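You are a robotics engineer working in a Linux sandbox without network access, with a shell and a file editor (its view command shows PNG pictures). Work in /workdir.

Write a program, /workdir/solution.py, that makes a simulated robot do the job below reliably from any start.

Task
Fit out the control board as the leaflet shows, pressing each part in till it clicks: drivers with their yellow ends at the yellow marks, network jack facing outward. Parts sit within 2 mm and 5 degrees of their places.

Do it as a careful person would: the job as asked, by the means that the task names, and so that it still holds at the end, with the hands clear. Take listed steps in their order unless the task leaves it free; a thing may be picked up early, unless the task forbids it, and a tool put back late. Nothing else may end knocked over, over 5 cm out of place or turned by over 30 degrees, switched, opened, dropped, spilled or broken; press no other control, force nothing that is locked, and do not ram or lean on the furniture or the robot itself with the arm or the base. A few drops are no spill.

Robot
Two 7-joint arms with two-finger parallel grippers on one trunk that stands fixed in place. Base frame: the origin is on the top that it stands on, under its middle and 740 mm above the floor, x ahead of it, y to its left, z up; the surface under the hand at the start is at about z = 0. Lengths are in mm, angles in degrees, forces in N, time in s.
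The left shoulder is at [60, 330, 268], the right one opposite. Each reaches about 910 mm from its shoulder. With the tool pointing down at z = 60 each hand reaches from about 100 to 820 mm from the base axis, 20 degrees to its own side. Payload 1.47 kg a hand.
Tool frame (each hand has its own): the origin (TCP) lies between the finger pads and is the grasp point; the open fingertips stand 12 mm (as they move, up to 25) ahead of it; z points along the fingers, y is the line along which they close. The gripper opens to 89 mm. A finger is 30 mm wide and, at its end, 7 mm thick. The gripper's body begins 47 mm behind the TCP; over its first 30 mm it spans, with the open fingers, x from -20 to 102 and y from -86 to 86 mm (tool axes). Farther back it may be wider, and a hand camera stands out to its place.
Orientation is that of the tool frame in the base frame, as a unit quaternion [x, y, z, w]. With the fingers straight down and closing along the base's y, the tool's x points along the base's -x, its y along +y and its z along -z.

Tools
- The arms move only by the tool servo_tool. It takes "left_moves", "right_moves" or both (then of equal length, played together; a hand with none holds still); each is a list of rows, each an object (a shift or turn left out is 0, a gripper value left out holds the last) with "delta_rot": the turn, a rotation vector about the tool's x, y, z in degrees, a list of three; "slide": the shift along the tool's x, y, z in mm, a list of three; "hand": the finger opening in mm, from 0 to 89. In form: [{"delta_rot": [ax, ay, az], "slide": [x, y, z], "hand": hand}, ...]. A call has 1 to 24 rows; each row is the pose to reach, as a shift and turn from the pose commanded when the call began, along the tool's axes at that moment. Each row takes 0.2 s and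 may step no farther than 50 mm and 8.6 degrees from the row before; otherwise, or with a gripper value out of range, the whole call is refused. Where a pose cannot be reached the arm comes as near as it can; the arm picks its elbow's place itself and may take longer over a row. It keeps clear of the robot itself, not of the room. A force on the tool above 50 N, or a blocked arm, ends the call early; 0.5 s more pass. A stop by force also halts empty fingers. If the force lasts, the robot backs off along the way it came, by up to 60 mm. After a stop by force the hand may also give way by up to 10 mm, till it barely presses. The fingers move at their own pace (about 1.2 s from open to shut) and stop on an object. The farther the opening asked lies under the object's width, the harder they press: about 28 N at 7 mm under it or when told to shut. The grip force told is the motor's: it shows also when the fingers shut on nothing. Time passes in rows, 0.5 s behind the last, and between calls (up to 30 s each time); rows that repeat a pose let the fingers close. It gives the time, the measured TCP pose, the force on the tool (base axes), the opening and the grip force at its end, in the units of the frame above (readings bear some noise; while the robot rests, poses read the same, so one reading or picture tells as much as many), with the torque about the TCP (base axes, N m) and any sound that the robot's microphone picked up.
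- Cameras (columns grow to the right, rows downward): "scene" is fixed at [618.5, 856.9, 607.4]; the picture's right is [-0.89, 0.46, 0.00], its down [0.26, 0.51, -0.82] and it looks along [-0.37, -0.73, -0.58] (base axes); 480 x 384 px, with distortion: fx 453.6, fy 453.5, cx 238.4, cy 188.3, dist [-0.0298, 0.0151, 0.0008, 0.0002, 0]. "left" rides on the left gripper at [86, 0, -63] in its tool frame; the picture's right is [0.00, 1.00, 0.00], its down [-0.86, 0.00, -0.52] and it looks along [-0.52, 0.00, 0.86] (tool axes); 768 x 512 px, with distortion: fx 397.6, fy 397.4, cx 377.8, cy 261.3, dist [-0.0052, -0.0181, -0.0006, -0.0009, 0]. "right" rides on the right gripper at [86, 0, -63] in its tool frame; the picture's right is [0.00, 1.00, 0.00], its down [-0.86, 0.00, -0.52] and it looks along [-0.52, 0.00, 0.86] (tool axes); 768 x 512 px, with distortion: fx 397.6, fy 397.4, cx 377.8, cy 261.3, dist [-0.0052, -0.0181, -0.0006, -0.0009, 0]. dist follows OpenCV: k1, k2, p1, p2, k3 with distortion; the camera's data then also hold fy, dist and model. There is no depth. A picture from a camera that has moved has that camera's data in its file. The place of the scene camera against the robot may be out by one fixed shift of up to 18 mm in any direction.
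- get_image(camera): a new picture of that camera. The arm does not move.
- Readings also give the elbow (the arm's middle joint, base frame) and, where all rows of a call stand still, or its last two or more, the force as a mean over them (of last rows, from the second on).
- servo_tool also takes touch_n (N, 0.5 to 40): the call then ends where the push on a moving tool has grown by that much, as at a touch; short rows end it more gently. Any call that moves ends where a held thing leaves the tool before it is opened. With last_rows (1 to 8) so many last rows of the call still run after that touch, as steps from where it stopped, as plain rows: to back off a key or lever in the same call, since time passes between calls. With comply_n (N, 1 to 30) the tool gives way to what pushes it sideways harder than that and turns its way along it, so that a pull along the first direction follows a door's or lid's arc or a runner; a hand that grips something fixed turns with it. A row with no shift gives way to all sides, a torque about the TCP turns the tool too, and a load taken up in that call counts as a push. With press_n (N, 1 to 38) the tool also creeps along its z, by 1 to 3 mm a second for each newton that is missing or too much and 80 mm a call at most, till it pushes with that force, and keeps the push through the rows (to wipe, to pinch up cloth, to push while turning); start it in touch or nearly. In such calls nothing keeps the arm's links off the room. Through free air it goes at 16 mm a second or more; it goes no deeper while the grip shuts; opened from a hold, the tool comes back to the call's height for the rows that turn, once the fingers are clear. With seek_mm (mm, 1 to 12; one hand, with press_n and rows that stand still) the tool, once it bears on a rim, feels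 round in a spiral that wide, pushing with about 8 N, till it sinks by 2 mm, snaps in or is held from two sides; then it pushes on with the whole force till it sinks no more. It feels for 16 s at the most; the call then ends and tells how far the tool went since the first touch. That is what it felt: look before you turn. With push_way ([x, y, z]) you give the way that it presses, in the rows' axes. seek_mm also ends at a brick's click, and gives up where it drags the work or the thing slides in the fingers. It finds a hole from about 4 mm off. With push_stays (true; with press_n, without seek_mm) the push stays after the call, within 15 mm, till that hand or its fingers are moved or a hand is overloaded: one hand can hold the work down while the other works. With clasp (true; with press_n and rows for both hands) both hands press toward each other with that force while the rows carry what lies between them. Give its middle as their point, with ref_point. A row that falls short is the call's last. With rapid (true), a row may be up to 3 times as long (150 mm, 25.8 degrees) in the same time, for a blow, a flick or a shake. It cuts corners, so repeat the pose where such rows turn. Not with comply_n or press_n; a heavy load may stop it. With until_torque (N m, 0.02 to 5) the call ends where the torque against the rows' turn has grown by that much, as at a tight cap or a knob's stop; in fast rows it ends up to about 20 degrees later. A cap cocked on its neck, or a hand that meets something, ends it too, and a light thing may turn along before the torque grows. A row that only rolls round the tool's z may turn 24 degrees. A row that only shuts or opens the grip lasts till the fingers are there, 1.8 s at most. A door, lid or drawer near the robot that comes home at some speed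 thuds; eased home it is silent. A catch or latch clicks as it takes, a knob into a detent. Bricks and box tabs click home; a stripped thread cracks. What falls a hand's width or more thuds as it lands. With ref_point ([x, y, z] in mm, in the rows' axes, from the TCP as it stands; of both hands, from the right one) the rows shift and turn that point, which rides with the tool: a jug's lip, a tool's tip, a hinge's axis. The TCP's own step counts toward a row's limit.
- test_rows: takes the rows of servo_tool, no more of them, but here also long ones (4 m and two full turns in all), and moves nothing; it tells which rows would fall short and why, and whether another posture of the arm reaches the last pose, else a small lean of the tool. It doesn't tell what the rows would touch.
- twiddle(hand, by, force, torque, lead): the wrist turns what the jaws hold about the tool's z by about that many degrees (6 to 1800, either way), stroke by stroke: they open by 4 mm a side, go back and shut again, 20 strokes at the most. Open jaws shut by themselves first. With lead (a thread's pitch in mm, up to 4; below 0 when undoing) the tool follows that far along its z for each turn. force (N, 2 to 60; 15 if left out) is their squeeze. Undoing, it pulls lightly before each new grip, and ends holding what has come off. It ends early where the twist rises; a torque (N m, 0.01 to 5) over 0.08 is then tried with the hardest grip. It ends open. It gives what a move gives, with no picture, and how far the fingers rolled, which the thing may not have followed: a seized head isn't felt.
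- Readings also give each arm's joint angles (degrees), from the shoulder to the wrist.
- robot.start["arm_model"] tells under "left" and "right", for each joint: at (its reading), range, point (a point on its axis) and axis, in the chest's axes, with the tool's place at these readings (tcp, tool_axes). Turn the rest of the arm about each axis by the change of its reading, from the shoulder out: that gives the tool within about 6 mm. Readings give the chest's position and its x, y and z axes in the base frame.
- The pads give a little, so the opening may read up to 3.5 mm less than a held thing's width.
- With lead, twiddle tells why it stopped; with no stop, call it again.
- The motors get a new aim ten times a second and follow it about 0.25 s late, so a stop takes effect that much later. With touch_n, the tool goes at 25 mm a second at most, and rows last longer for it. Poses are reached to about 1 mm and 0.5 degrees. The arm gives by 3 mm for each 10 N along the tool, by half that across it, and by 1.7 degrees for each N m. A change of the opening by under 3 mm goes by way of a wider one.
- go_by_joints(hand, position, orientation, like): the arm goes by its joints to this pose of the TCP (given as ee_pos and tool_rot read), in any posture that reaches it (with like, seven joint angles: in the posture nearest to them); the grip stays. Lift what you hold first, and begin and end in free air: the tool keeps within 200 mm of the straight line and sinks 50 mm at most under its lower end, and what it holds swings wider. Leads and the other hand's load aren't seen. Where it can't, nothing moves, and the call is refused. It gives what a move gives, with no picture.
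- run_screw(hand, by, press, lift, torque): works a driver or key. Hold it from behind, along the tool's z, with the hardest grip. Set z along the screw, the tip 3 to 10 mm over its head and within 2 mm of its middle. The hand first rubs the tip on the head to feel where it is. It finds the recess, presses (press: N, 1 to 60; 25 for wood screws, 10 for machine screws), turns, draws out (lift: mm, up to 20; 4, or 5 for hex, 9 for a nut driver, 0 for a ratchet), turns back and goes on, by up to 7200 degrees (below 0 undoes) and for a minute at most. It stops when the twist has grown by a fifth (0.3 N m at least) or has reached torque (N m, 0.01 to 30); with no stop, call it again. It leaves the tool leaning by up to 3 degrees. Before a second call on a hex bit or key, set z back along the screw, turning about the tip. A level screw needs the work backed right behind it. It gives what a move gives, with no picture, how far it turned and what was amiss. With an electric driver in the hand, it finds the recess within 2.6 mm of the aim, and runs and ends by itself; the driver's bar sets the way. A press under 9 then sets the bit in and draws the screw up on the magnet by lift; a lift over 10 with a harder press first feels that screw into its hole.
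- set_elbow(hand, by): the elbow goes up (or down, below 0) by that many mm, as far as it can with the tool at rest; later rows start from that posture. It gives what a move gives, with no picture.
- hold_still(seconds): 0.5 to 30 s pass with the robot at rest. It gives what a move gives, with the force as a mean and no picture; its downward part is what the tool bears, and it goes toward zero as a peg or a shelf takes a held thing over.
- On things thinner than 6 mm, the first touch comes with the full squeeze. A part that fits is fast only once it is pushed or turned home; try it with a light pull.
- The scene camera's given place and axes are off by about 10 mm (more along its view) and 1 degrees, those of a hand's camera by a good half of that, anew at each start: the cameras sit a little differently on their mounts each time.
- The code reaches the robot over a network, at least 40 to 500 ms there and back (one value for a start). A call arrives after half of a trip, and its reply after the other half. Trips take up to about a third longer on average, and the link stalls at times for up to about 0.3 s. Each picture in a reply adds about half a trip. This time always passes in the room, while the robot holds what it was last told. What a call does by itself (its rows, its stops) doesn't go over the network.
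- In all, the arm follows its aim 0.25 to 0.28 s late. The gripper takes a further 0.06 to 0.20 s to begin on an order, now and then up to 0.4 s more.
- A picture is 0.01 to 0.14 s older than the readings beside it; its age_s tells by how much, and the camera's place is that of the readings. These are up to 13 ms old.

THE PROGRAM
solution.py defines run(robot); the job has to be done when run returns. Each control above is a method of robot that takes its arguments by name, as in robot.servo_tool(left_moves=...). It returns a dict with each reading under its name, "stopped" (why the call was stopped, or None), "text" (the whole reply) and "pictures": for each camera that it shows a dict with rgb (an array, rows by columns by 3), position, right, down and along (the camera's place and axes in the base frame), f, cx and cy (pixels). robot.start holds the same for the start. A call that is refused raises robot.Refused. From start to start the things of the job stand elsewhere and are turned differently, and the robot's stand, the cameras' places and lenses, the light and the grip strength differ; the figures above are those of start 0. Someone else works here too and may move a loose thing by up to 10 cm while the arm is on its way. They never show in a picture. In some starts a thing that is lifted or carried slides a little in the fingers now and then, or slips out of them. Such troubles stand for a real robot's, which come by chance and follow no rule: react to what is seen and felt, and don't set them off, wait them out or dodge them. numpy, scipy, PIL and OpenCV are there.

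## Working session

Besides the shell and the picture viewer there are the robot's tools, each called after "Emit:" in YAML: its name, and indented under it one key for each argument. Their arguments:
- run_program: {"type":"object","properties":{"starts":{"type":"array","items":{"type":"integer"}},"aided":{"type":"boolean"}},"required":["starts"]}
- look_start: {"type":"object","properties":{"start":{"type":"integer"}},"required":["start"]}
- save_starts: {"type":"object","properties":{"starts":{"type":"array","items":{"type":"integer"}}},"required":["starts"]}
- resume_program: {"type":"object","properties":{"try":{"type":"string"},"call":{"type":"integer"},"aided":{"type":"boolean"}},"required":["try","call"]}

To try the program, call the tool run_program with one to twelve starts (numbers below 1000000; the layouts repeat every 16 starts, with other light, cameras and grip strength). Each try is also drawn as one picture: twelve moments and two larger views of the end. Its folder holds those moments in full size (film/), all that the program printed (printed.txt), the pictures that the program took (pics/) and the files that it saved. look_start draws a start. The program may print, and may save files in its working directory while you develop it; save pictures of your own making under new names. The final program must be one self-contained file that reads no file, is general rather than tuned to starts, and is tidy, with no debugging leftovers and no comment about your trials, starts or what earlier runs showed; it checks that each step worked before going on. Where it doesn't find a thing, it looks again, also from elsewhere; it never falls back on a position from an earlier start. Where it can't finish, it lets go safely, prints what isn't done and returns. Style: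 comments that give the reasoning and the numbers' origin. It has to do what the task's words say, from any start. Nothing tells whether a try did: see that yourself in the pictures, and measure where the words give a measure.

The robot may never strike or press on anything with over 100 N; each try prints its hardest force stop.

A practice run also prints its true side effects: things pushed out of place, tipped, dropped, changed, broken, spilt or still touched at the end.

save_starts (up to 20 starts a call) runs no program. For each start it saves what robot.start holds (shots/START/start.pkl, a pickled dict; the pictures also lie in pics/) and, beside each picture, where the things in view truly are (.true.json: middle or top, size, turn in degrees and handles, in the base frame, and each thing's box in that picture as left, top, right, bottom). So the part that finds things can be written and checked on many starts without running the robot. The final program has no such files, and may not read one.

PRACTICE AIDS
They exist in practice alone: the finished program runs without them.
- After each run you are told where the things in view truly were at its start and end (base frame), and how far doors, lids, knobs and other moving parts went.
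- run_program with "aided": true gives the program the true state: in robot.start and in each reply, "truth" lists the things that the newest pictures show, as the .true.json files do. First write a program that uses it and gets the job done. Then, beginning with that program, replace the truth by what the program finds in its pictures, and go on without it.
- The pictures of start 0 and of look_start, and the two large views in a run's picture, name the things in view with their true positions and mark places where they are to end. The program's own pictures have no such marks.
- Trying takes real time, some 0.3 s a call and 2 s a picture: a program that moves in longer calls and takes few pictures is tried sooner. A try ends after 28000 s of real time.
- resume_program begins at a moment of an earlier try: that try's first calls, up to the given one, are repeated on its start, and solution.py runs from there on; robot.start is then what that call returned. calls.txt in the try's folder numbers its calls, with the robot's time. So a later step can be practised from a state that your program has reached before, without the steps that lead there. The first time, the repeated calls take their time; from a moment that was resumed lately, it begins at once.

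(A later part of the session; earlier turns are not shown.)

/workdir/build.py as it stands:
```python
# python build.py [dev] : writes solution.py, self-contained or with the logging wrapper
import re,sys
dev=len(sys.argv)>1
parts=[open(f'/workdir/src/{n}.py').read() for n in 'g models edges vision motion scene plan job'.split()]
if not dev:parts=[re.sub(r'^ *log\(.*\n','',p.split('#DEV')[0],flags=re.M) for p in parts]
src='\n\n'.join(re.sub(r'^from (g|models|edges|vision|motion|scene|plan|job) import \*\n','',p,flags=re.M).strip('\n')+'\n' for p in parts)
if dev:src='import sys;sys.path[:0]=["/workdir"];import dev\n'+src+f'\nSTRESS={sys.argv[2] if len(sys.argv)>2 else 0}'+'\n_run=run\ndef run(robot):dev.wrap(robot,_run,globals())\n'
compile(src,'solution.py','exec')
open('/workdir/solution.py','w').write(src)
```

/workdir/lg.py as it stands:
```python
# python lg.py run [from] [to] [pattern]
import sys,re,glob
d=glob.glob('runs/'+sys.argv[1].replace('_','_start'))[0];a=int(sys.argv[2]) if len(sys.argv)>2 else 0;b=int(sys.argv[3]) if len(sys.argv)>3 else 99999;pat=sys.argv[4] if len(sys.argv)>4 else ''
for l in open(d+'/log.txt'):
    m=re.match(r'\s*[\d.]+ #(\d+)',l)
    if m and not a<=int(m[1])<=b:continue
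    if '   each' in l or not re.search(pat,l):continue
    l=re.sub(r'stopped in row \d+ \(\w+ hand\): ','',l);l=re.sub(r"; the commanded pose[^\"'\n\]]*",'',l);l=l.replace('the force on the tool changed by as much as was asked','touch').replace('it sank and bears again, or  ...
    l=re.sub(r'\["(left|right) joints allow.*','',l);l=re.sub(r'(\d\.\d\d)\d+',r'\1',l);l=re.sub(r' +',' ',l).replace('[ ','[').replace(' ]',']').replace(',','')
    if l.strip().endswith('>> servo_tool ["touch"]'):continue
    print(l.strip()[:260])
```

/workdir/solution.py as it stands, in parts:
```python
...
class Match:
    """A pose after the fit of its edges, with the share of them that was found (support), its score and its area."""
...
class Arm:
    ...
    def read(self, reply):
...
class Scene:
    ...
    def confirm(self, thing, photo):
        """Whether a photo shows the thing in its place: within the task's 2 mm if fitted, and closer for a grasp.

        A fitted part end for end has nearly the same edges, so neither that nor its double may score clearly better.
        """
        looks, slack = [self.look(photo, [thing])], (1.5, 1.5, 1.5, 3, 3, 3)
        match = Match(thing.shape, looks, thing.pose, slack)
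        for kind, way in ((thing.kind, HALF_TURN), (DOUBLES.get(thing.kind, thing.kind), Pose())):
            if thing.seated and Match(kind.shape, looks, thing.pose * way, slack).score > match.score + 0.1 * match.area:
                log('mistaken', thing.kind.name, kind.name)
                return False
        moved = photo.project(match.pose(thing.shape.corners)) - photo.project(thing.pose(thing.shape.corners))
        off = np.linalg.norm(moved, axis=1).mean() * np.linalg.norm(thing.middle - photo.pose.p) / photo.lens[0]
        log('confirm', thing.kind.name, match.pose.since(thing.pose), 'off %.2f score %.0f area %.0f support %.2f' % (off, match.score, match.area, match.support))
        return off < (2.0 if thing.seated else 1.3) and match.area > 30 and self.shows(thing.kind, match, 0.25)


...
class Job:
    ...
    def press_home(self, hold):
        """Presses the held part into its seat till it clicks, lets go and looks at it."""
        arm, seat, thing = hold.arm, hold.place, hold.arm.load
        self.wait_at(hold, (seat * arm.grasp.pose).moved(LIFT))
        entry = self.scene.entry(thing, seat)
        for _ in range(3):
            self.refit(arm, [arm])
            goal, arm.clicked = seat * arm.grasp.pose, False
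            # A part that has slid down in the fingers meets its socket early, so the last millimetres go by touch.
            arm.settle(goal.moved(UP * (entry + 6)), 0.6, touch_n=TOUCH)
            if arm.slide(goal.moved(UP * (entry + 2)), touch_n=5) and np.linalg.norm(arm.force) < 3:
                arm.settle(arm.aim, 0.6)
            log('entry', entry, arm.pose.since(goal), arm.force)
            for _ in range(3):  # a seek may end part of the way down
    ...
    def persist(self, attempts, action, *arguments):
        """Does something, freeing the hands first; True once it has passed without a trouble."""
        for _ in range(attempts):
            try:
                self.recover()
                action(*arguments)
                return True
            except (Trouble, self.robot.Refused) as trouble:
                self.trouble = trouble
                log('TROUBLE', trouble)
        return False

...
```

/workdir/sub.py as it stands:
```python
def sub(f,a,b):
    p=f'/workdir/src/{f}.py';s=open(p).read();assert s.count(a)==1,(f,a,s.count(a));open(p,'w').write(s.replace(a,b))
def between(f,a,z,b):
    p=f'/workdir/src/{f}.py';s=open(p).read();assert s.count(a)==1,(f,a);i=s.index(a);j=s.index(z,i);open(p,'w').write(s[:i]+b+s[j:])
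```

Emit:
run_program:
  starts: [62,65]
  aided: true

```text
start 62: the program ran to its end; ended at 377 s after 232 calls; force stops 0; side effects: none; picture: runs/035_start62/film.png
truly, at the start (base frame, mm): blue motor driver middle [522.0, 440.0, 11.0], turned 9.0 degrees; blue motor driver middle [470.0, 325.0, 11.0], turned -66.0 degrees; blue motor driver middle [535.0, 334.0, 11.0], turned -147.0 degrees; red motor driver middle [558.0, 256.0, 11.0], turned -121.0 degrees; network module middle [472.0, 494.0, 12.0], turned 68.0 degrees; red fuse middle [191.0, 32.0, 2.0], turned 85.0 degrees; blue fuse middle [484.0, 168.0, 2.0], turned -174.0 degrees; fuse cover middle [108.0, 217.0, 13.0], turned 9.0 degrees; terminal block middle [428.0, 101.0, 11.0], turned 102.0 degrees; terminal block middle [293.0, 324.0, 11.0], turned 107.0 degrees; control board leaflet middle [537.0, -40.0, 133.0], turned -137.0 degrees; fuse rack middle [176.0, 108.0, 7.0], turned -112.0 degrees
truly, at the end (base frame, mm): blue motor driver middle [390.0, 221.0, 29.0], turned -135.0 degrees; blue motor driver middle [368.0, 200.0, 29.0], turned -135.0 degrees; blue motor driver middle [411.0, 243.0, 29.0], turned -135.0 degrees; red motor driver middle [347.0, 179.0, 29.0], turned -135.0 degrees; network module middle [472.0, 494.0, 12.0], turned 68.0 degrees; red fuse middle [191.0, 32.0, 2.0], turned 85.0 degrees; blue fuse middle [484.0, 168.0, 2.0], turned -174.0 degrees; fuse cover middle [108.0, 217.0, 13.0], turned 9.0 degrees; terminal block middle [428.0, 101.0, 11.0], turned 102.0 degrees; terminal block middle [293.0, 324.0, 11.0], turned 107.0 degrees; control board leaflet middle [537.0, -40.0, 133.0], turned -137.0 degrees

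start 65: the program ran to its end; ended at 336 s after 212 calls; force stops 0; side effects: none; picture: runs/035_start65/film.png
truly, at the start (base frame, mm): blue motor driver middle [452.0, 512.0, 11.0], turned 69.0 degrees; blue motor driver middle [414.0, 321.0, 11.0], turned 98.0 degrees; blue motor driver middle [578.0, 197.0, 11.0], turned -42.0 degrees; red motor driver middle [506.0, 330.0, 11.0], turned -149.0 degrees; network module middle [454.0, 113.0, 12.0], turned 101.0 degrees; red fuse middle [402.0, 60.0, 2.0], turned 98.0 degrees; blue fuse middle [407.0, 151.0, 2.0], turned -60.0 degrees; fuse cover middle [293.0, -48.0, 13.0], turned -28.0 degrees; terminal block middle [221.0, 350.0, 11.0], turned -6.0 degrees; terminal block middle [528.0, 217.0, 11.0], turned -162.0 degrees; control board leaflet middle [572.0, 1.0, 133.0], turned -135.0 degrees; fuse rack middle [194.0, 88.0, 7.0], turned -135.0 degrees
truly, at the end (base frame, mm): blue motor driver middle [411.0, 243.0, 29.0], turned -135.0 degrees; blue motor driver middle [390.0, 221.0, 29.0], turned -135.0 degrees; blue motor driver middle [368.0, 200.0, 29.0], turned -135.0 degrees; red motor driver middle [347.0, 179.0, 29.0], turned -135.0 degrees; network module middle [454.0, 113.0, 12.0], turned 101.0 degrees; red fuse middle [402.0, 60.0, 2.0], turned 98.0 degrees; blue fuse middle [407.0, 151.0, 2.0], turned -60.0 degrees; fuse cover middle [293.0, -48.0, 13.0], turned -28.0 degrees; terminal block middle [221.0, 350.0, 11.0], turned -6.0 degrees; terminal block middle [528.0, 217.0, 11.0], turned -162.0 degrees
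```

```bash
cd /workdir && for s in 62 65; do echo "== $s"; python lg.py 035_$s 0 9999 'STRESS|mistaken|TROUBLE|=====|pressed|>>|TRUE found' | cut -c1-170 | head -24; done
```

```text
== 62
44.0 #27 ===== blue driver (-57 24 2.4)
56.6 #32 TRUE found blue motor driver [535.0 334.0 11.0] off 0.9 tilt 0/0 yaw -147/-147
56.6 #32 STRESS flipped
63.5 #34 TROUBLE something has changed next to the blue driver
63.5 #34 ===== blue driver (-57 24 2.4)
116.5 #54 >> servo_tool ['the left tool went since the first touch: [-1.4 0.1 -0.4]']
116.5 #54 pressed [-1.16 0.24 -1.19 0.22 -1.63 0.38] [0.7 0.1 13.3] False
134.6 #68 >> servo_tool ['the left tool went since the first touch: [-0.8 0.2 -5.9]' 'sank']
134.6 #68 pressed [-0.17 0.35 -1.74 -1.09 -0.38 0.03] [0.3 0.1 1.2] False
152.2 #82 >> servo_tool ['the left tool went since the first touch: [-0.6 1.0 -5.6]' 'sank']
152.2 #82 pressed [-0.74 0.22 -1.32 -0.36 -0.59 0.02] [0.6 -0.1 2.2] False
155.9 #86 TROUBLE the blue driver does not click in
155.9 #86 ===== blue driver (-57 24 2.4)
169.6 #96 TRUE found blue motor driver [354.0 49.0 11.0] off 0.3 tilt 0/0 yaw 60/60
200.7 #116 >> servo_tool ['the left tool went since the first touch: [-0.9 0.1 -4.8]' 'heard: snap' 'sank']
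200.7 #116 pressed [-0.13 0.02 0.06 -0.12 0.02 0.28] [0.4 0.7 1.4] True
204.1 #120 ===== blue driver (-27 24 2.4)
210.8 #124 TRUE found network module [472.0 494.0 12.0] off 0.6 tilt 0/0 yaw 68/68
216.7 #128 TRUE found blue motor driver [522.0 440.0 11.0] off 0.8 tilt 0/0 yaw 9/9
259.6 #154 >> servo_tool ['the left tool went since the first touch: [-0.2 -0.2 -0.7]' 'heard: snap' 'sank']
259.6 #154 pressed [-0.37 -0.02 0.52 0.26 0.05 -0.13] [0.1 -0.2 1.1] True
262.1 #157 ===== blue driver (3 24 2.4)
267.6 #161 TRUE found blue motor driver [470.0 325.0 11.0] off 0.6 tilt 0/0 yaw -66/-65
307.4 #184 >> servo_tool ['the left tool went since the first touch: [-0.2 -0.2 -0.8]' 'heard: snap' 'sank']
== 65
42.7 #26 ===== blue driver (-57 24 2.4)
54.5 #31 TRUE found blue motor driver [452.0 512.0 11.0] off 0.4 tilt 0/0 yaw 69/70
54.5 #31 STRESS flipped
93.5 #56 >> servo_tool ['the left tool went since the first touch: [-0.9 -0.5 -7.4]' 'sank']
93.5 #56 pressed [0.17 -0.36 -2.31 -0.68 -0.45 -0.31] [-1.3 0.3 2.2] False
111.8 #71 >> servo_tool ['the left tool went since the first touch: [-0.4 -0.4 -6.0]' 'sank']
111.8 #71 pressed [-0.36 -0.23 -2.63 -1.11 -0.77 -0.05] [-0.3 -0.3 0.5] False
123.3 #80 >> servo_tool ['the left tool went since the first touch: [-0.5 0.2 -5.3]' 'sank']
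123.3 #80 pressed [-0.32 0.03 -2.21 -0.75 -0.33 -0.05] [-0.2 -0.7 2.3] False
125.3 #82 TROUBLE the blue driver does not click in
125.3 #82 ===== blue driver (-57 24 2.4)
143.5 #93 TRUE found blue motor driver [312.0 48.0 11.0] off 0.2 tilt 0/0 yaw -150/-150
155.8 #100 >> servo_tool ['the held thing left the tool']
155.8 #100 TROUBLE the left hand did not arrive: the held thing left the tool
155.8 #100 ===== blue driver (-57 24 2.4)
164.3 #107 TRUE found blue motor driver [310.0 46.0 11.0] off 0.3 tilt 0/0 yaw -150/-150
191.5 #123 >> servo_tool ['the left tool went since the first touch: [-1.0 -0.1 -6.0]' 'heard: snap' 'sank']
191.5 #123 pressed [-0.02 -0.46 -0.61 -0.37 -0.29 -0.05] [0.9 -1. 0.2] True
194.1 #126 ===== blue driver (-27 24 2.4)
199.4 #130 TRUE found blue motor driver [414.0 321.0 11.0] off 0.5 tilt 0/0 yaw 98/99
230.3 #150 >> servo_tool ['the left tool went since the first touch: [-0.8 -0.1 -6.4]' 'heard: snap' 'sank']
230.3 #150 pressed [-0.66 -0.2 -0.78 0.03 -0.11 -0.05] [0.5 -0.9 0.] True
233.8 #154 ===== blue driver (3 24 2.4)
239.3 #158 TRUE found network module [454.0 113.0 12.0] off 1.0 tilt 0/0 yaw 101/101
```

```bash
cd /workdir && cat > e9.py <<'EOF'
from sub import *
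sub('scene','''            if thing.seated and Match(kind.shape, looks, thing.pose * way, slack).score > match.score + 0.1 * match.area:
''','''            rival = thing.seated and Match(kind.shape, looks, thing.pose * way, slack)
            if rival and rival.score > match.score + 0.1 * match.area:
''')
EOF
python e9.py && cp -r src src_036 && python build.py && wc -l solution.py && awk 'length>120{print FNR": "length}' solution.py; grep -nE "log\b|DEV|open\(|pickle|truth|print\(|/workdir|import " solution.py; python - <<'EOF'
import ast,re,collections
src=open('/workdir/solution.py').read();t=ast.parse(src)
used=collections.Counter()
for n in ast.walk(t):
    if isinstance(n,ast.Name) and isinstance(n.ctx,ast.Load):used[n.id]+=1
    if isinstance(n,ast.Attribute) and isinstance(n.ctx,ast.Load):used[n.attr]+=1
defs=set()
for n in ast.walk(t):
    if isinstance(n,(ast.FunctionDef,ast.ClassDef)):defs.add(n.name)
    if isinstance(n,(ast.Import,ast.ImportFrom)):defs|={(a.asname or a.name) for a in n.names}
    if isinstance(n,ast.Name) and isinstance(n.ctx,ast.Store):defs.add(n.id)
    if isinstance(n,ast.Attribute) and isinstance(n.ctx,ast.Store):defs.add(n.attr)
print('unused:',sorted(d for d in defs if not used[d]))
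# locals that are stored but never loaded, and unused arguments
for f in ast.walk(t):
    if isinstance(f,ast.FunctionDef):
        L={n.id for n in ast.walk(f) if isinstance(n,ast.Name) and isinstance(n.ctx,ast.Load)}
        S={n.id for n in ast.walk(f) if isinstance(n,ast.Name) and isinstance(n.ctx,ast.Store)}|{a.arg for a in f.args.args}
        if S-L-{'_'}:print(f.name,S-L-{'_'})
top=collections.Counter(n.name for n in t.body if isinstance(n,(ast.FunctionDef,ast.ClassDef)));print('dups',[k for k,v in top.items() if v>1])
import builtins;print('undefined',sorted({n.id for n in ast.walk(t) if isinstance(n,ast.Name)}-defs-set(dir(builtins))-{a.arg for n in ast.walk(t) if isinstance(n,ast.arguments) for a in n.args+n.kwonlyargs+[x for x in (n.vararg,n.kwarg) if x]}))
EOF
grep -nE "^\s*continue$" -B2 solution.py | head -30
```

```text
2329 solution.py
11:from collections import Counter, deque, namedtuple
12:from contextlib import contextmanager, suppress
13:from functools import cache, cached_property
14:from itertools import cycle, islice, product, takewhile
16:import cv2
17:import numpy as np
18:from scipy.optimize import nnls
19:from scipy.sparse.csgraph import dijkstra
20:from scipy.spatial import ConvexHull
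21:from scipy.spatial.transform import Rotation
446:# over the sum of the three; brightness is the log of the brightest. Glare and blur draw a tint toward grey, so each
530:        light = rung(np.log(np.maximum(np.maximum(red, green), blue)), LIGHTS)
547:        tones = np.log(self.rgb[lo[0]:hi[0], lo[1]:hi[1]] + np.float32(15))
2323:            print('Not fitted:', ', '.join(kind.name for kind, _ in steps), f'({self.trouble})')
unused: ['_', '__call__', '__mul__', 'run']
place_board {'self'}
stances {'self'}
close_on {'self'}
dups []
undefined []
1504-    for axis, y in enumerate(np.eye(3)):
1505-        if abs(down @ y) > 0.75:
1506:            continue
1507-        for z in turn(np.outer(leans, y)) @ unit(down - (down @ y) * y):
1508-            if down @ z <= 0.64:
1509:                continue
--
1883-                stance.arm.go(stance.q)
1884-            except NoWay:
1885:                continue
--
2145-                break
2146-            except NoWay:
2147:                continue
```

```bash
cd /workdir && sed -n 38,218p src/g.py; cat src/edges.py
```

```text
    """Distance as seen from above."""
    return np.linalg.norm((a - b)[..., :2], axis=-1)


def turn(vector):
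    return Rotation.from_rotvec(vector, degrees=True).as_matrix()


def yaws(angles):
    return turn(np.asarray(angles)[:, None] * UP)


class Pose:
    """A place p with axes R. Multiplying chains poses; calling one maps points from its frame to the outer one."""

    def __init__(self, p=(0, 0, 0), R=np.eye(3)):
        self.p, self.R = np.array(p, float), np.array(R, float)

    def __mul__(self, other):
        return Pose(self.p + self.R @ other.p, self.R @ other.R)

    def __call__(self, points):
        return np.asarray(points, float) @ self.R.T + self.p

    def inv(self):
        return Pose(-self.R.T @ self.p, self.R.T)

    def moved(self, change):
        """After a shift (3 numbers), or a shift and a turn about its own origin (6), both in the outer axes."""
        return Pose(self.p + change[:3], turn(change[3:]) @ self.R if len(change) > 3 else self.R)

    def since(self, other):
        """The change that moves the other pose to this one."""
        return np.r_[self.p - other.p, Rotation.from_matrix(self.R @ other.R.T).as_rotvec(degrees=True)]


HALF_TURN = Pose(R=turn([0, 0, 180]))


# Everything is modelled by solids: boxes grown by a radius. A solid is a row of 16 numbers: its middle (3), its axes
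# (9), its half sizes (3) and the radius.

def block(x0, x1, y0, y1, z0, z1, radius=0.0):
    lo, hi = np.array([x0, y0, z0], float), np.array([x1, y1, z1], float)
    return np.r_[(lo + hi) / 2, np.eye(3).ravel(), np.abs(hi - lo) / 2, radius]


def rod(a, b, radius):
    a, b = np.asarray(a, float), np.asarray(b, float)
    return np.r_[(a + b) / 2, np.linalg.svd([b - a])[2].ravel(), np.linalg.norm(b - a) / 2, 0, 0, radius]


def carried(solids, R, p):
    """The solids in one frame, or in each of a stack of frames."""
    solids = np.asarray(solids, float).reshape(-1, 16)
    Rt = np.swapaxes(R, -1, -2)
    out = np.empty(Rt.shape[:-2] + solids.shape)
    out[..., :3] = solids[:, :3] @ Rt + np.asarray(p)[..., None, :]
    out[..., 3:12] = (solids[:, 3:12].reshape(-1, 3) @ Rt).reshape(out.shape[:-1] + (9,))
    out[..., 12:] = solids[:, 12:]
    return out


def placed(solids, pose):
    return carried(solids, pose.R, pose.p)


def shifted(solids, shifts):
    """A copy of the solids for each shift."""
    return solids + np.pad(shifts, ((0, 0), (0, 13)))[:, None]


def tops(solids):
    return solids[:, 2] + (np.abs(solids[:, 5:12:3]) * solids[:, 12:15]).sum(1) + solids[:, 15]


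def clearance(movers, others, enough=30.0):
    """For each set of movers its least gap to the others (one set for all, or one each), up to `enough`.

    The gap is the widest one along the axes that can separate two boxes, so it is never too large. It is negative
    where solids overlap.
    """
    if len(movers) > 150 and others.ndim == 2:  # in portions, to spare memory
        return np.concatenate([clearance(movers[k:k + 150], others, enough) for k in range(0, len(movers), 150)])
    others = np.broadcast_to(others, (len(movers),) + others.shape[-2:])
    # A ball round each mover weeds out the pairs that are far apart.
    size = np.linalg.norm(movers[..., 12:15], axis=-1) + movers[..., 15]
    offset = movers[:, :, None, :3] - others[:, None, :, :3]
    local = np.einsum('nmij,nkmj->nkmi', others[..., 3:12].reshape(others.shape[:2] + (3, 3)), offset)
    rough = np.linalg.norm(np.maximum(np.abs(local) - others[:, None, :, 12:15], 0), axis=-1)
    n, k, m = np.nonzero(rough - others[:, None, :, 15] - size[:, :, None] < enough)
    a, b, d = movers[n, k], others[n, m], offset[n, k, m]
    A, B = a[:, 3:12].reshape(-1, 3, 3), b[:, 3:12].reshape(-1, 3, 3)
    # Face normals and crossed edges, and for the rounded corners the lines from each box to the other's middle.
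    toward = np.einsum('pi,pij->pj', local[n, k, m] - np.clip(local[n, k, m], -b[:, 12:15], b[:, 12:15]), B)
    back = np.einsum('pij,pj->pi', A, d)
    back = np.einsum('pi,pij->pj', back - np.clip(back, -a[:, 12:15], a[:, 12:15]), A)
    crossed = np.cross(A[:, :, None], B[:, None]).reshape(-1, 9, 3)
    axes = np.concatenate([A, B, crossed, toward[:, None], back[:, None]], 1)
    length = np.linalg.norm(axes, axis=-1)
    room = (np.abs(axes @ d[:, :, None]) - np.abs(axes @ A.transpose(0, 2, 1)) @ a[:, 12:15, None]
            - np.abs(axes @ B.transpose(0, 2, 1)) @ b[:, 12:15, None])
    gap = np.where(length > 1e-4, room[..., 0] / np.maximum(length, 1e-4), -np.inf).max(1) - a[:, 15] - b[:, 15]
    least = np.full(len(movers), enough)
    np.minimum.at(least, n, gap)
    return least


def cast(solids, origin, rays):
    """For each ray the distance to the first solid that it meets, that solid (or -1) and the axis of its face."""
    depth, which, face = np.full(len(rays), np.inf), np.full(len(rays), -1), np.zeros(len(rays), int)
    if not len(rays):
        return depth, which, face
    # A solid is tried only against the rays within the cone round it.
    to, half = solids[:, :3] - origin, solids[:, 12:15] + solids[:, 15:]
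    far, size = np.linalg.norm(to, axis=1), np.linalg.norm(half, axis=1)
    cone = np.where(far > size, np.arcsin(np.minimum(size / far, 1)), np.pi)
    middle = unit(rays.sum(0))
    spread = np.arccos(np.clip((rays @ middle).min(), -1, 1))
    for k in np.flatnonzero(np.arccos(np.clip(to @ middle / far, -1, 1)) <= cone + spread):
        i = np.flatnonzero(rays @ to[k] >= far[k] * np.cos(cone[k]))
        axes = solids[k, 3:12].reshape(3, 3)
        pace = 1 / (axes @ rays[i].T + 1e-12)
        mid, reach = (axes @ to[k])[:, None] * pace, half[k, :, None] * np.abs(pace)
        enter = mid - reach
        near = enter.max(0)
        hit = (near < (mid + reach).min(0)) & (near > 0) & (near < depth[i])
        i = i[hit]
        depth[i], which[i], face[i] = near[hit], k, enter[:, hit].argmax(0)
    return depth, which, face


def hidden(points, eye, solids):
    return cast(solids, eye, unit(points - eye))[0] < np.linalg.norm(points - eye, axis=1) - 2


def undistort(lens, pixels):
    """The pixels' rays in the camera's axes."""
    fx, fy, cx, cy, *dist = lens
    matrix = np.array([[fx, 0, cx], [0, fy, cy], [0, 0, 1]])
    flat = cv2.undistortPoints(np.asarray(pixels, float).reshape(-1, 1, 2), matrix, np.array(dist, float))
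    return unit(np.c_[flat[:, 0], np.ones(len(flat))])


class View:
    """A picture and its camera, which sits off its told pose by `mount`."""

    def __init__(self, picture, mount=Pose()):
        self.rgb = picture['rgb']
        self.lens = (picture['f'], picture.get('fy', picture['f']), picture['cx'], picture['cy'],
                     *picture.get('dist', [0] * 5))
        axes = np.array([picture['right'], picture['down'], picture['along']]).T
        self.told = Pose(picture['position'], Rotation.from_matrix(axes).as_matrix())
        self.pose = self.told * mount
        self.last = np.array(self.rgb.shape[1::-1]) - 1

    def project(self, points):
        fx, fy, cx, cy, k1, k2, p1, p2, k3 = self.lens
        local = (np.asarray(points) - self.pose.p) @ self.pose.R
        z = np.maximum(local[..., 2], 1e-3)
        x, y = local[..., 0] / z, local[..., 1] / z
        r = np.minimum(x * x + y * y, 2.0)  # beyond the picture's corners the polynomial would fold back
        gain = 1 + r * (k1 + r * (k2 + r * k3)) + 2 * (p1 * y + p2 * x)
        return np.stack([(x * gain + p2 * r) * fx + cx, (y * gain + p1 * r) * fy + cy], -1)

    def rays(self, pixels):
        return undistort(self.lens, pixels) @ self.pose.R.T

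    def on_level(self, pixels, z):
        rays = self.rays(pixels)
        return self.pose.p + rays * ((z - self.pose.p[2]) / rays[:, 2])[:, None]

    def inside(self, pixels, margin=0):
        return ((pixels > margin) & (pixels < self.last - margin)).all(-1)
#DEV


def log(*a):
    log.sink(*a)
log.sink=print
Pose.__repr__=lambda self:'%s %s' % (np.round(self.p, 1), np.round(Rotation.from_matrix(self.R).as_euler('ZYX', degrees=True), 1))
from models import *

# ---------------------------------------------------------------------------------------------------------------------
# Fitting a shape's edges to photos: this gives the last tenths of a millimetre.
# ---------------------------------------------------------------------------------------------------------------------


def visible_edges(view, shape, pose, others):
    """The pieces of edge that should show: not hidden, and with something different on their two sides."""
    middles, halves = shape.edges
    points = pose(middles)
    pixels = view.project(points)
    along = view.project(pose(middles + halves)) - pixels
    length = np.linalg.norm(along, axis=1)
    which = np.flatnonzero(view.inside(pixels, 6) & (length > 0.7))
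    if not len(which):
        return which
    # One ray at the edge and one just under a pixel to either side; depths count from the edge.
    solids = np.vstack([placed(shape.solids, pose), others])
    material = np.r_[shape.material, np.full(len(others) + 1, -1)]
    sight, aside = points[which] - view.pose.p, 0.8 * along[which, ::-1] * [1, -1] / length[which, None]
    rays = np.vstack([unit(sight), view.rays(pixels[which] + aside), view.rays(pixels[which] - aside)])
    depth, solid, face = (a.reshape(3, -1) for a in cast(solids, view.pose.p, rays))
    depth = np.minimum(depth - np.linalg.norm(sight, axis=1), 100)
    differ = (material[solid[1]] != material[solid[2]]) | (face[1] != face[2]) | (np.abs(depth[1] - depth[2]) > 2.5)
    return which[differ & (depth[0] > -0.3) & (depth.min(0) > -6)]


def nearest_edges(view, points, ends, reach):
    """Looks across each piece of edge, up to `reach` pixels, for a step in colour.

    Returns how many pixels the piece moves across itself for a mm along each axis, and the step's offset and height.
    """
    pixels = view.project(points)
    along = view.project(ends) - pixels
    across = unit(along[:, ::-1] * [1, -1])
    # Five lines across each piece are averaged against the grain of the picture.
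    steps = np.arange(-reach - 1, reach + 1.01, 0.5)
    grid = (pixels[:, None, None] + steps[:, None, None] * across[:, None, None]
            + np.linspace(-0.7, 0.7, 5)[:, None] * along[:, None, None])
    profile = cv2.remap(view.tones, grid.reshape(len(points), -1, 2).astype(np.float32), None, cv2.INTER_CUBIC,
                        borderMode=cv2.BORDER_REPLICATE).reshape(len(points), len(steps), 5, 3).mean(2)
    slope = np.linalg.norm(profile[:, 2:] - profile[:, :-2], axis=2)
    # Of the peaks above the grain (2.5 levels) a near and strong one wins; a parabola places it between the samples.
    before, peak, after = slope[:, :-2], slope[:, 1:-1], slope[:, 2:]
    offset = steps[2:-2] + 0.25 * (before - after) / np.minimum(before - 2 * peak + after, -1e-6)
    merit = np.sqrt(peak) * np.exp(-0.5 * (steps[2:-2] / (0.6 * reach)) ** 2)
    merit = merit * ((peak >= before) & (peak >= after) & (peak > 2.5))
    best = np.arange(len(points)), merit.argmax(1)
    found = merit[best] > 0
    shift = np.stack([((view.project(points + 0.01 * e) - pixels) * across).sum(1) / 0.01 for e in np.eye(3)], 1)
    return shift, np.where(found, offset[best], 0), np.where(found, peak[best], 0)


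def fit_edges(shape, pose, looks, slack, reaches):
    """Robust least squares with an ever shorter reach.

    `slack` is how far the pose may be off: six spreads, or their information matrix. Returns the pose, the share of
    the edges that lie within 0.7 pixels of a step, and the fit's information matrix.
    """
    prior = np.diag(1 / np.square(slack)) if np.ndim(slack) == 1 else slack
    first, (middles, halves) = pose, shape.edges
    for reach in reaches:
        rows = []
        for look in looks:
            seen = visible_edges(look.photo, shape, pose, look.solids)
            if len(seen):
                points = pose(middles[seen])
                shift, offset, strength = nearest_edges(look.photo, points, pose(middles[seen] + halves[seen]), reach)
                rows.append(np.c_[shift, np.radians(np.cross(points - pose.p, shift)), offset, strength])
        if not rows:
            return first, 0.0, np.zeros((6, 6))
        rows = np.vstack(rows)
        J, offset, strength, step = rows[:, :6], rows[:, 6], rows[:, 7], np.zeros(6)
        for scale in np.geomspace(reach, reach / 4, 6):  # faint steps and those far off the fit count less and less
            weight = np.minimum(strength / 20, 1) / (1 + ((offset - J @ step) / scale) ** 2) ** 2 / (scale + 0.3) ** 2
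            information = J.T @ (J * weight[:, None])
            step = np.linalg.solve(information + prior, J.T @ (weight * offset) - prior @ pose.since(first))
        pose = pose.moved(step)
    return pose, np.mean((np.abs(offset - J @ step) < 0.7) & (strength > 4)), information
```

```bash
cd /workdir && cat > e9.py <<'EOF'
from sub import *
sub('job','''            except (Trouble, self.robot.Refused) as trouble:
''','''            except (Trouble, self.robot.Refused, np.linalg.LinAlgError) as trouble:  # the last: a view with no fit
''')
sub('job','''        """Presses the held part into its seat till it clicks, lets go and looks at it."""
''','''        """Presses the held part into its seat till it clicks, lets go and looks at it.

        A part that is the wrong way round does not click, and is then put down to be looked at afresh.
        """
''')
EOF
python e9.py && rm -rf src_036 && cp -r src src_036 && python build.py && awk 'length>120{print FNR": "length}' solution.py; md5sum solution.py
```

```text
b6c182eec25a316398ff207585da8d3d  solution.py
```

Emit:
run_program:
  starts: [76,77,78,79,80,81,82,83,84,85,86,87]

```text
start 76: the program ran to its end; ended at 543 s after 332 calls; force stops 0; side effects: none; picture: runs/036_start76/film.png
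truly, at the start (base frame, mm): blue motor driver middle [433.0, 381.0, 11.0], turned 40.0 degrees; blue motor driver middle [359.0, 466.0, 11.0], turned -64.0 degrees; blue motor driver middle [501.0, 449.0, 11.0], turned -64.0 degrees; red motor driver middle [557.0, 328.0, 11.0], turned 120.0 degrees; network module middle [516.0, 296.0, 12.0], turned 167.0 degrees; red fuse middle [356.0, 294.0, 18.0], turned -143.0 degrees; blue fuse middle [169.0, 189.0, 2.0], turned 70.0 degrees; fuse cover middle [207.0, -39.0, 13.0], turned -52.0 degrees; terminal block middle [429.0, 121.0, 11.0], turned 45.0 degrees; control board leaflet middle [539.0, -35.0, 133.0], turned -133.0 degrees; fuse rack middle [194.0, 88.0, 7.0], turned -135.0 degrees
truly, at the end (base frame, mm): blue motor driver middle [411.0, 243.0, 29.0], turned -135.0 degrees; blue motor driver middle [390.0, 221.0, 29.0], turned -134.0 degrees; blue motor driver middle [368.0, 200.0, 29.0], turned -135.0 degrees; red motor driver middle [347.0, 179.0, 29.0], turned -135.0 degrees; network module middle [341.0, 243.0, 29.0], turned -135.0 degrees; red fuse middle [382.0, 287.0, 28.0], turned 45.0 degrees; blue fuse middle [368.0, 273.0, 29.0], turned -137.0 degrees; fuse cover middle [375.0, 280.0, 29.0], turned 45.0 degrees; terminal block middle [284.0, 198.0, 28.0], turned -135.0 degrees; terminal block middle [305.0, 219.0, 28.0], turned -135.0 degrees; control board leaflet middle [539.0, -35.0, 133.0], turned -133.0 degrees

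start 77: the program ran to its end; ended at 870 s after 548 calls; force stops 0; side effects: none; picture: runs/036_start77/film.png
truly, at the start (base frame, mm): blue motor driver middle [498.0, 254.0, 11.0], turned 1.0 degrees; blue motor driver middle [273.0, 277.0, 11.0], turned -57.0 degrees; blue motor driver middle [534.0, 215.0, 11.0], turned 63.0 degrees; red motor driver middle [472.0, 217.0, 11.0], turned 36.0 degrees; network module middle [317.0, 67.0, 12.0], turned 135.0 degrees; fuse cover middle [387.0, 49.0, 13.0], turned -154.0 degrees; terminal block middle [173.0, -88.0, 11.0], turned 101.0 degrees; terminal block middle [99.0, -147.0, 11.0], turned -10.0 degrees; control board leaflet middle [536.0, -31.0, 133.0], turned -136.0 degrees; fuse rack middle [124.0, 18.0, 7.0], turned -135.0 degrees
truly, at the end (base frame, mm): blue motor driver middle [319.0, 151.0, 29.0], turned -135.0 degrees; blue motor driver middle [340.0, 172.0, 29.0], turned -135.0 degrees; blue motor driver middle [298.0, 129.0, 29.0], turned -135.0 degrees; red motor driver middle [276.0, 108.0, 29.0], turned -135.0 degrees; network module middle [270.0, 172.0, 29.0], turned -135.0 degrees; red fuse middle [311.0, 217.0, 28.0], turned 45.0 degrees; blue fuse middle [297.0, 202.0, 29.0], turned 44.0 degrees; fuse cover middle [304.0, 209.0, 29.0], turned 45.0 degrees; terminal block middle [235.0, 148.0, 28.0], turned -135.0 degrees; terminal block middle [214.0, 127.0, 28.0], turned -135.0 degrees; control board leaflet middle [536.0, -31.0, 133.0], turned -136.0 degrees

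start 78: the program ran to its end; ended at 650 s after 427 calls; force stops 0; side effects: none; picture: runs/036_start78/film.png
truly, at the start (base frame, mm): blue motor driver middle [522.0, 440.0, 11.0], turned 9.0 degrees; blue motor driver middle [470.0, 325.0, 11.0], turned -66.0 degrees; blue motor driver middle [535.0, 334.0, 11.0], turned -147.0 degrees; red motor driver middle [558.0, 256.0, 11.0], turned -121.0 degrees; network module middle [472.0, 494.0, 12.0], turned 68.0 degrees; red fuse middle [191.0, 32.0, 2.0], turned 85.0 degrees; blue fuse middle [484.0, 168.0, 2.0], turned -174.0 degrees; fuse cover middle [108.0, 217.0, 13.0], turned 9.0 degrees; terminal block middle [428.0, 101.0, 11.0], turned 102.0 degrees; terminal block middle [293.0, 324.0, 11.0], turned 107.0 degrees; control board leaflet middle [537.0, -40.0, 133.0], turned -137.0 degrees; fuse rack middle [176.0, 108.0, 7.0], turned -112.0 degrees
truly, at the end (base frame, mm): blue motor driver middle [411.0, 243.0, 29.0], turned -135.0 degrees; blue motor driver middle [368.0, 200.0, 29.0], turned -135.0 degrees; blue motor driver middle [390.0, 221.0, 29.0], turned -135.0 degrees; red motor driver middle [347.0, 179.0, 29.0], turned -135.0 degrees; network module middle [341.0, 243.0, 30.0], turned -135.0 degrees; red fuse middle [382.0, 287.0, 29.0], turned 45.0 degrees; blue fuse middle [368.0, 273.0, 29.0], turned 45.0 degrees; fuse cover middle [375.0, 280.0, 29.0], turned 45.0 degrees; terminal block middle [284.0, 198.0, 28.0], turned -135.0 degrees; terminal block middle [305.0, 219.0, 28.0], turned -135.0 degrees; control board leaflet middle [537.0, -40.0, 133.0], turned -137.0 degrees

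start 79: the program ran to its end; ended at 510 s after 317 calls; force stops 0; side effects: none; picture: runs/036_start79/film.png
truly, at the start (base frame, mm): blue motor driver middle [629.0, 331.0, 11.0], turned -104.0 degrees; blue motor driver middle [374.0, 414.0, 11.0], turned 38.0 degrees; blue motor driver middle [529.0, 479.0, 11.0], turned 3.0 degrees; red motor driver middle [603.0, 274.0, 11.0], turned 123.0 degrees; network module middle [491.0, 210.0, 12.0], turned 48.0 degrees; red fuse middle [295.0, 162.0, 18.0], turned -28.0 degrees; blue fuse middle [238.0, 277.0, 2.0], turned 13.0 degrees; fuse cover middle [164.0, -89.0, 13.0], turned 46.0 degrees; terminal block middle [44.0, 98.0, 11.0], turned -83.0 degrees; terminal block middle [89.0, 44.0, 11.0], turned -71.0 degrees; control board leaflet middle [539.0, 15.0, 133.0], turned -132.0 degrees; fuse rack middle [194.0, 88.0, 7.0], turned -135.0 degrees
truly, at the end (base frame, mm): blue motor driver middle [368.0, 200.0, 29.0], turned -135.0 degrees; blue motor driver middle [390.0, 221.0, 29.0], turned -135.0 degrees; blue motor driver middle [411.0, 243.0, 29.0], turned -135.0 degrees; red motor driver middle [347.0, 179.0, 29.0], turned -135.0 degrees; network module middle [341.0, 243.0, 30.0], turned -135.0 degrees; red fuse middle [382.0, 287.0, 28.0], turned 45.0 degrees; fuse cover middle [375.0, 280.0, 29.0], turned 45.0 degrees; terminal block middle [305.0, 219.0, 28.0], turned -135.0 degrees; terminal block middle [284.0, 198.0, 28.0], turned -135.0 degrees; control board leaflet middle [539.0, 15.0, 133.0], turned -132.0 degrees

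start 80: the program ran to its end; ended at 596 s after 363 calls; force stops 0; side effects: none; picture: runs/036_start80/film.png
truly, at the start (base frame, mm): blue motor driver middle [485.0, 362.0, 11.0], turned -51.0 degrees; blue motor driver middle [264.0, 372.0, 11.0], turned -111.0 degrees; blue motor driver middle [612.0, 310.0, 11.0], turned -2.0 degrees; red motor driver middle [453.0, 208.0, 11.0], turned 85.0 degrees; network module middle [405.0, 165.0, 12.0], turned 40.0 degrees; red fuse middle [218.0, 269.0, 2.0], turned -104.0 degrees; blue fuse middle [274.0, 286.0, 2.0], turned 57.0 degrees; fuse cover middle [466.0, 129.0, 13.0], turned 66.0 degrees; terminal block middle [72.0, 107.0, 11.0], turned -111.0 degrees; terminal block middle [323.0, 33.0, 11.0], turned 110.0 degrees; control board leaflet middle [564.0, 23.0, 133.0], turned -134.0 degrees; fuse rack middle [194.0, 88.0, 7.0], turned -135.0 degrees
truly, at the end (base frame, mm): blue motor driver middle [368.0, 200.0, 29.0], turned -135.0 degrees; blue motor driver middle [411.0, 243.0, 29.0], turned -135.0 degrees; blue motor driver middle [390.0, 221.0, 29.0], turned -135.0 degrees; red motor driver middle [347.0, 179.0, 29.0], turned -135.0 degrees; network module middle [341.0, 243.0, 29.0], turned -135.0 degrees; red fuse middle [382.0, 287.0, 29.0], turned 45.0 degrees; blue fuse middle [368.0, 273.0, 28.0], turned 45.0 degrees; fuse cover middle [375.0, 280.0, 29.0], turned -135.0 degrees; terminal block middle [284.0, 198.0, 28.0], turned -135.0 degrees; terminal block middle [305.0, 219.0, 28.0], turned -135.0 degrees

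start 81: the program ran to its end; ended at 533 s after 310 calls; force stops 0; side effects: none; picture: runs/036_start81/film.png
truly, at the start (base frame, mm): blue motor driver middle [452.0, 512.0, 11.0], turned 69.0 degrees; blue motor driver middle [414.0, 321.0, 11.0], turned 98.0 degrees; blue motor driver middle [578.0, 197.0, 11.0], turned -42.0 degrees; red motor driver middle [506.0, 330.0, 11.0], turned -149.0 degrees; network module middle [454.0, 113.0, 12.0], turned 101.0 degrees; red fuse middle [402.0, 60.0, 2.0], turned 98.0 degrees; blue fuse middle [407.0, 151.0, 2.0], turned -60.0 degrees; fuse cover middle [293.0, -48.0, 13.0], turned -28.0 degrees; terminal block middle [221.0, 350.0, 11.0], turned -6.0 degrees; terminal block middle [528.0, 217.0, 11.0], turned -162.0 degrees; control board leaflet middle [572.0, 1.0, 133.0], turned -135.0 degrees; fuse rack middle [194.0, 88.0, 7.0], turned -135.0 degrees
truly, at the end (base frame, mm): blue motor driver middle [390.0, 221.0, 29.0], turned -135.0 degrees; blue motor driver middle [368.0, 200.0, 29.0], turned -135.0 degrees; blue motor driver middle [411.0, 243.0, 29.0], turned -135.0 degrees; red motor driver middle [347.0, 179.0, 29.0], turned -135.0 degrees; network module middle [341.0, 243.0, 30.0], turned -135.0 degrees; red fuse middle [382.0, 287.0, 29.0], turned 45.0 degrees; blue fuse middle [368.0, 273.0, 29.0], turned 44.0 degrees; fuse cover middle [375.0, 280.0, 29.0], turned 45.0 degrees; terminal block middle [284.0, 198.0, 28.0], turned -135.0 degrees; terminal block middle [305.0, 219.0, 28.0], turned -135.0 degrees

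start 82: the program ran to its end; ended at 679 s after 432 calls; force stops 0; side effects: none; picture: runs/036_start82/film.png
truly, at the start (base frame, mm): blue motor driver middle [279.0, 417.0, 11.0], turned 14.0 degrees; blue motor driver middle [269.0, 306.0, 11.0], turned 53.0 degrees; blue motor driver middle [558.0, 325.0, 11.0], turned -3.0 degrees; red motor driver middle [571.0, 269.0, 11.0], turned -169.0 degrees; network module middle [502.0, 390.0, 12.0], turned -35.0 degrees; red fuse middle [559.0, 206.0, 2.0], turned 173.0 degrees; blue fuse middle [423.0, 48.0, 2.0], turned -30.0 degrees; fuse cover middle [154.0, 239.0, 13.0], turned -47.0 degrees; terminal block middle [465.0, 151.0, 11.0], turned -20.0 degrees; terminal block middle [321.0, -4.0, 11.0], turned -155.0 degrees; control board leaflet middle [572.0, 1.0, 133.0], turned -135.0 degrees; fuse rack middle [194.0, 88.0, 7.0], turned -135.0 degrees
truly, at the end (base frame, mm): blue motor driver middle [390.0, 221.0, 29.0], turned -135.0 degrees; blue motor driver middle [368.0, 200.0, 29.0], turned -135.0 degrees; blue motor driver middle [411.0, 243.0, 29.0], turned -135.0 degrees; red motor driver middle [347.0, 179.0, 29.0], turned -135.0 degrees; network module middle [341.0, 243.0, 29.0], turned -135.0 degrees; fuse cover middle [375.0, 280.0, 29.0], turned -135.0 degrees; terminal block middle [284.0, 198.0, 28.0], turned -135.0 degrees; terminal block middle [305.0, 219.0, 28.0], turned -135.0 degrees

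start 83: the program ran to its end; ended at 544 s after 311 calls; force stops 0; side effects: none; picture: runs/036_start83/film.png
truly, at the start (base frame, mm): blue motor driver middle [454.0, 416.0, 11.0], turned -4.0 degrees; blue motor driver middle [502.0, 340.0, 11.0], turned 78.0 degrees; blue motor driver middle [485.0, 290.0, 11.0], turned -162.0 degrees; red motor driver middle [561.0, 287.0, 11.0], turned -13.0 degrees; network module middle [366.0, 547.0, 12.0], turned 71.0 degrees; red fuse middle [246.0, -103.0, 2.0], turned -67.0 degrees; blue fuse middle [390.0, 11.0, 2.0], turned -12.0 degrees; fuse cover middle [434.0, 92.0, 13.0], turned -67.0 degrees; terminal block middle [238.0, 268.0, 11.0], turned -99.0 degrees; terminal block middle [385.0, 117.0, 11.0], turned -35.0 degrees; control board leaflet middle [561.0, -27.0, 133.0], turned -135.0 degrees; fuse rack middle [194.0, 88.0, 7.0], turned -135.0 degrees
truly, at the end (base frame, mm): blue motor driver middle [368.0, 200.0, 29.0], turned -135.0 degrees; blue motor driver middle [390.0, 221.0, 29.0], turned -135.0 degrees; blue motor driver middle [411.0, 243.0, 29.0], turned -135.0 degrees; red motor driver middle [347.0, 179.0, 29.0], turned -135.0 degrees; network module middle [341.0, 243.0, 30.0], turned -135.0 degrees; red fuse middle [382.0, 287.0, 28.0], turned 45.0 degrees; blue fuse middle [368.0, 273.0, 28.0], turned 45.0 degrees; fuse cover middle [375.0, 280.0, 29.0], turned -135.0 degrees; terminal block middle [284.0, 198.0, 28.0], turned -135.0 degrees; terminal block middle [305.0, 219.0, 28.0], turned -134.0 degrees; control board leaflet middle [561.0, -27.0, 133.0], turned -135.0 degrees

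start 84: the program ran to its end; ended at 743 s after 461 calls; force stops 0; side effects: none; picture: runs/036_start84/film.png
truly, at the start (base frame, mm): blue motor driver middle [572.0, 487.0, 11.0], turned 150.0 degrees; blue motor driver middle [327.0, 434.0, 11.0], turned 174.0 degrees; blue motor driver middle [584.0, 366.0, 11.0], turned 38.0 degrees; red motor driver middle [293.0, 371.0, 11.0], turned -127.0 degrees; network module middle [392.0, 147.0, 12.0], turned 16.0 degrees; red fuse middle [192.0, 283.0, 2.0], turned 74.0 degrees; blue fuse middle [90.0, 60.0, 2.0], turned -64.0 degrees; fuse cover middle [510.0, 259.0, 13.0], turned 81.0 degrees; terminal block middle [278.0, 128.0, 8.0], turned 46.0 degrees; terminal block middle [359.0, 90.0, 11.0], turned 104.0 degrees; control board leaflet middle [554.0, -2.0, 133.0], turned -134.0 degrees; fuse rack middle [240.0, 76.0, 7.0], turned -128.0 degrees
truly, at the end (base frame, mm): blue motor driver middle [390.0, 221.0, 29.0], turned -135.0 degrees; blue motor driver middle [368.0, 200.0, 29.0], turned -135.0 degrees; blue motor driver middle [411.0, 243.0, 29.0], turned -135.0 degrees; red motor driver middle [347.0, 179.0, 29.0], turned -135.0 degrees; network module middle [341.0, 243.0, 29.0], turned -135.0 degrees; red fuse middle [382.0, 287.0, 28.0], turned 45.0 degrees; blue fuse middle [368.0, 273.0, 28.0], turned 45.0 degrees; fuse cover middle [375.0, 280.0, 29.0], turned 45.0 degrees; terminal block middle [305.0, 219.0, 28.0], turned -135.0 degrees; terminal block middle [284.0, 198.0, 28.0], turned -135.0 degrees; control board leaflet middle [554.0, -2.0, 133.0], turned -134.0 degrees

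start 85: the program ran to its end; ended at 593 s after 356 calls; force stops 0; side effects: none; picture: runs/036_start85/film.png
truly, at the start (base frame, mm): blue motor driver middle [384.0, 237.0, 11.0], turned -131.0 degrees; blue motor driver middle [275.0, 293.0, 11.0], turned -78.0 degrees; blue motor driver middle [509.0, 241.0, 11.0], turned 113.0 degrees; red motor driver middle [470.0, 176.0, 11.0], turned 158.0 degrees; network module middle [381.0, 97.0, 12.0], turned 16.0 degrees; red fuse middle [277.0, 209.0, 18.0], turned -68.0 degrees; blue fuse middle [218.0, 141.0, 18.0], turned -117.0 degrees; fuse cover middle [351.0, 5.0, 13.0], turned -55.0 degrees; terminal block middle [276.0, 0.0, 11.0], turned 154.0 degrees; terminal block middle [337.0, 105.0, 7.0], turned -51.0 degrees; control board leaflet middle [506.0, -64.0, 133.0], turned -135.0 degrees
truly, at the end (base frame, mm): blue motor driver middle [319.0, 151.0, 29.0], turned -135.0 degrees; blue motor driver middle [298.0, 129.0, 29.0], turned -135.0 degrees; blue motor driver middle [340.0, 172.0, 29.0], turned -134.0 degrees; red motor driver middle [276.0, 108.0, 29.0], turned -135.0 degrees; network module middle [270.0, 173.0, 29.0], turned -135.0 degrees; red fuse middle [311.0, 217.0, 28.0], turned -135.0 degrees; blue fuse middle [297.0, 202.0, 28.0], turned -136.0 degrees; fuse cover middle [304.0, 209.0, 29.0], turned 45.0 degrees; terminal block middle [214.0, 127.0, 28.0], turned -135.0 degrees; terminal block middle [235.0, 148.0, 28.0], turned -134.0 degrees; control board leaflet middle [506.0, -64.0, 133.0], turned -135.0 degrees

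start 86: the program ran to its end; ended at 598 s after 369 calls; force stops 0; side effects: none; picture: runs/036_start86/film.png
truly, at the start (base frame, mm): blue motor driver middle [522.0, 299.0, 11.0], turned 112.0 degrees; blue motor driver middle [521.0, 153.0, 11.0], turned -120.0 degrees; blue motor driver middle [554.0, 221.0, 11.0], turned 51.0 degrees; red motor driver middle [474.0, 204.0, 11.0], turned -90.0 degrees; network module middle [297.0, 73.0, 12.0], turned 51.0 degrees; red fuse middle [331.0, 320.0, 2.0], turned 163.0 degrees; blue fuse middle [363.0, 298.0, 18.0], turned -47.0 degrees; fuse cover middle [396.0, 104.0, 13.0], turned -118.0 degrees; terminal block middle [259.0, 322.0, 11.0], turned -16.0 degrees; terminal block middle [246.0, 270.0, 11.0], turned 84.0 degrees; control board leaflet middle [583.0, -2.0, 133.0], turned -136.0 degrees; fuse rack middle [194.0, 88.0, 7.0], turned -135.0 degrees
truly, at the end (base frame, mm): blue motor driver middle [368.0, 200.0, 29.0], turned -135.0 degrees; blue motor driver middle [390.0, 221.0, 29.0], turned -136.0 degrees; blue motor driver middle [411.0, 243.0, 29.0], turned -135.0 degrees; red motor driver middle [347.0, 179.0, 29.0], turned -135.0 degrees; network module middle [341.0, 243.0, 29.0], turned -135.0 degrees; red fuse middle [382.0, 287.0, 28.0], turned 45.0 degrees; blue fuse middle [368.0, 273.0, 28.0], turned 46.0 degrees; fuse cover middle [375.0, 280.0, 29.0], turned 45.0 degrees; terminal block middle [284.0, 198.0, 28.0], turned -135.0 degrees; terminal block middle [305.0, 219.0, 28.0], turned -135.0 degrees

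start 87: the program ran to its end; ended at 580 s after 332 calls; force stops 0; side effects: none; picture: runs/036_start87/film.png
truly, at the start (base frame, mm): blue motor driver middle [420.0, 440.0, 11.0], turned 69.0 degrees; blue motor driver middle [304.0, 319.0, 11.0], turned -146.0 degrees; blue motor driver middle [482.0, 314.0, 11.0], turned -100.0 degrees; red motor driver middle [452.0, 275.0, 11.0], turned -129.0 degrees; network module middle [245.0, 405.0, 12.0], turned 13.0 degrees; red fuse middle [287.0, 147.0, 18.0], turned -17.0 degrees; blue fuse middle [370.0, 181.0, 18.0], turned -114.0 degrees; fuse cover middle [188.0, -103.0, 13.0], turned 129.0 degrees; terminal block middle [241.0, 1.0, 11.0], turned -5.0 degrees; terminal block middle [122.0, 166.0, 11.0], turned -135.0 degrees; control board leaflet middle [520.0, -37.0, 133.0], turned -138.0 degrees
truly, at the end (base frame, mm): red motor driver middle [276.0, 108.0, 29.0], turned -135.0 degrees; network module middle [270.0, 172.0, 30.0], turned -135.0 degrees; terminal block middle [214.0, 127.0, 28.0], turned -135.0 degrees; terminal block middle [235.0, 148.0, 28.0], turned -135.0 degrees; control board leaflet middle [520.0, -37.0, 133.0], turned -138.0 degrees
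```

```bash
cd /workdir; md5sum solution.py; ls runs/036_start87 runs/036_start87/film; tail -4 runs/036_start87/calls.txt; cut -d' ' -f4- runs/036_start*/calls.txt | sed -E 's/[0-9.-]+/N/g' | cut -c1-110 | sort | uniq -c | sort -rn | head -12; wc -c runs/036_start*/printed.txt | tail -13
```

```text
b6c182eec25a316398ff207585da8d3d  solution.py
runs/036_start87:
calls.txt
film
film.png
pics
printed.txt
solution.py

runs/036_start87/film:
00_0s.png
01_24s.png
02_51s.png
03_89s.png
04_116s.png
05_151s.png
06_194s.png
07_241s.png
08_301s.png
09_392s.png
10_486s.png
11_580s.png
329 572.7 s get_image
330 574.4 s go_by_joints
331 574.7 s get_image
332 579.7 s go_by_joints
   2555 servo_tool
   1026 go_by_joints
    963 get_image
      8 hold_still
0 runs/036_start76/printed.txt
0 runs/036_start77/printed.txt
0 runs/036_start78/printed.txt
0 runs/036_start79/printed.txt
0 runs/036_start80/printed.txt
0 runs/036_start81/printed.txt
0 runs/036_start82/printed.txt
0 runs/036_start83/printed.txt
0 runs/036_start84/printed.txt
0 runs/036_start85/printed.txt
0 runs/036_start86/printed.txt
0 runs/036_start87/printed.txt
0 total
```

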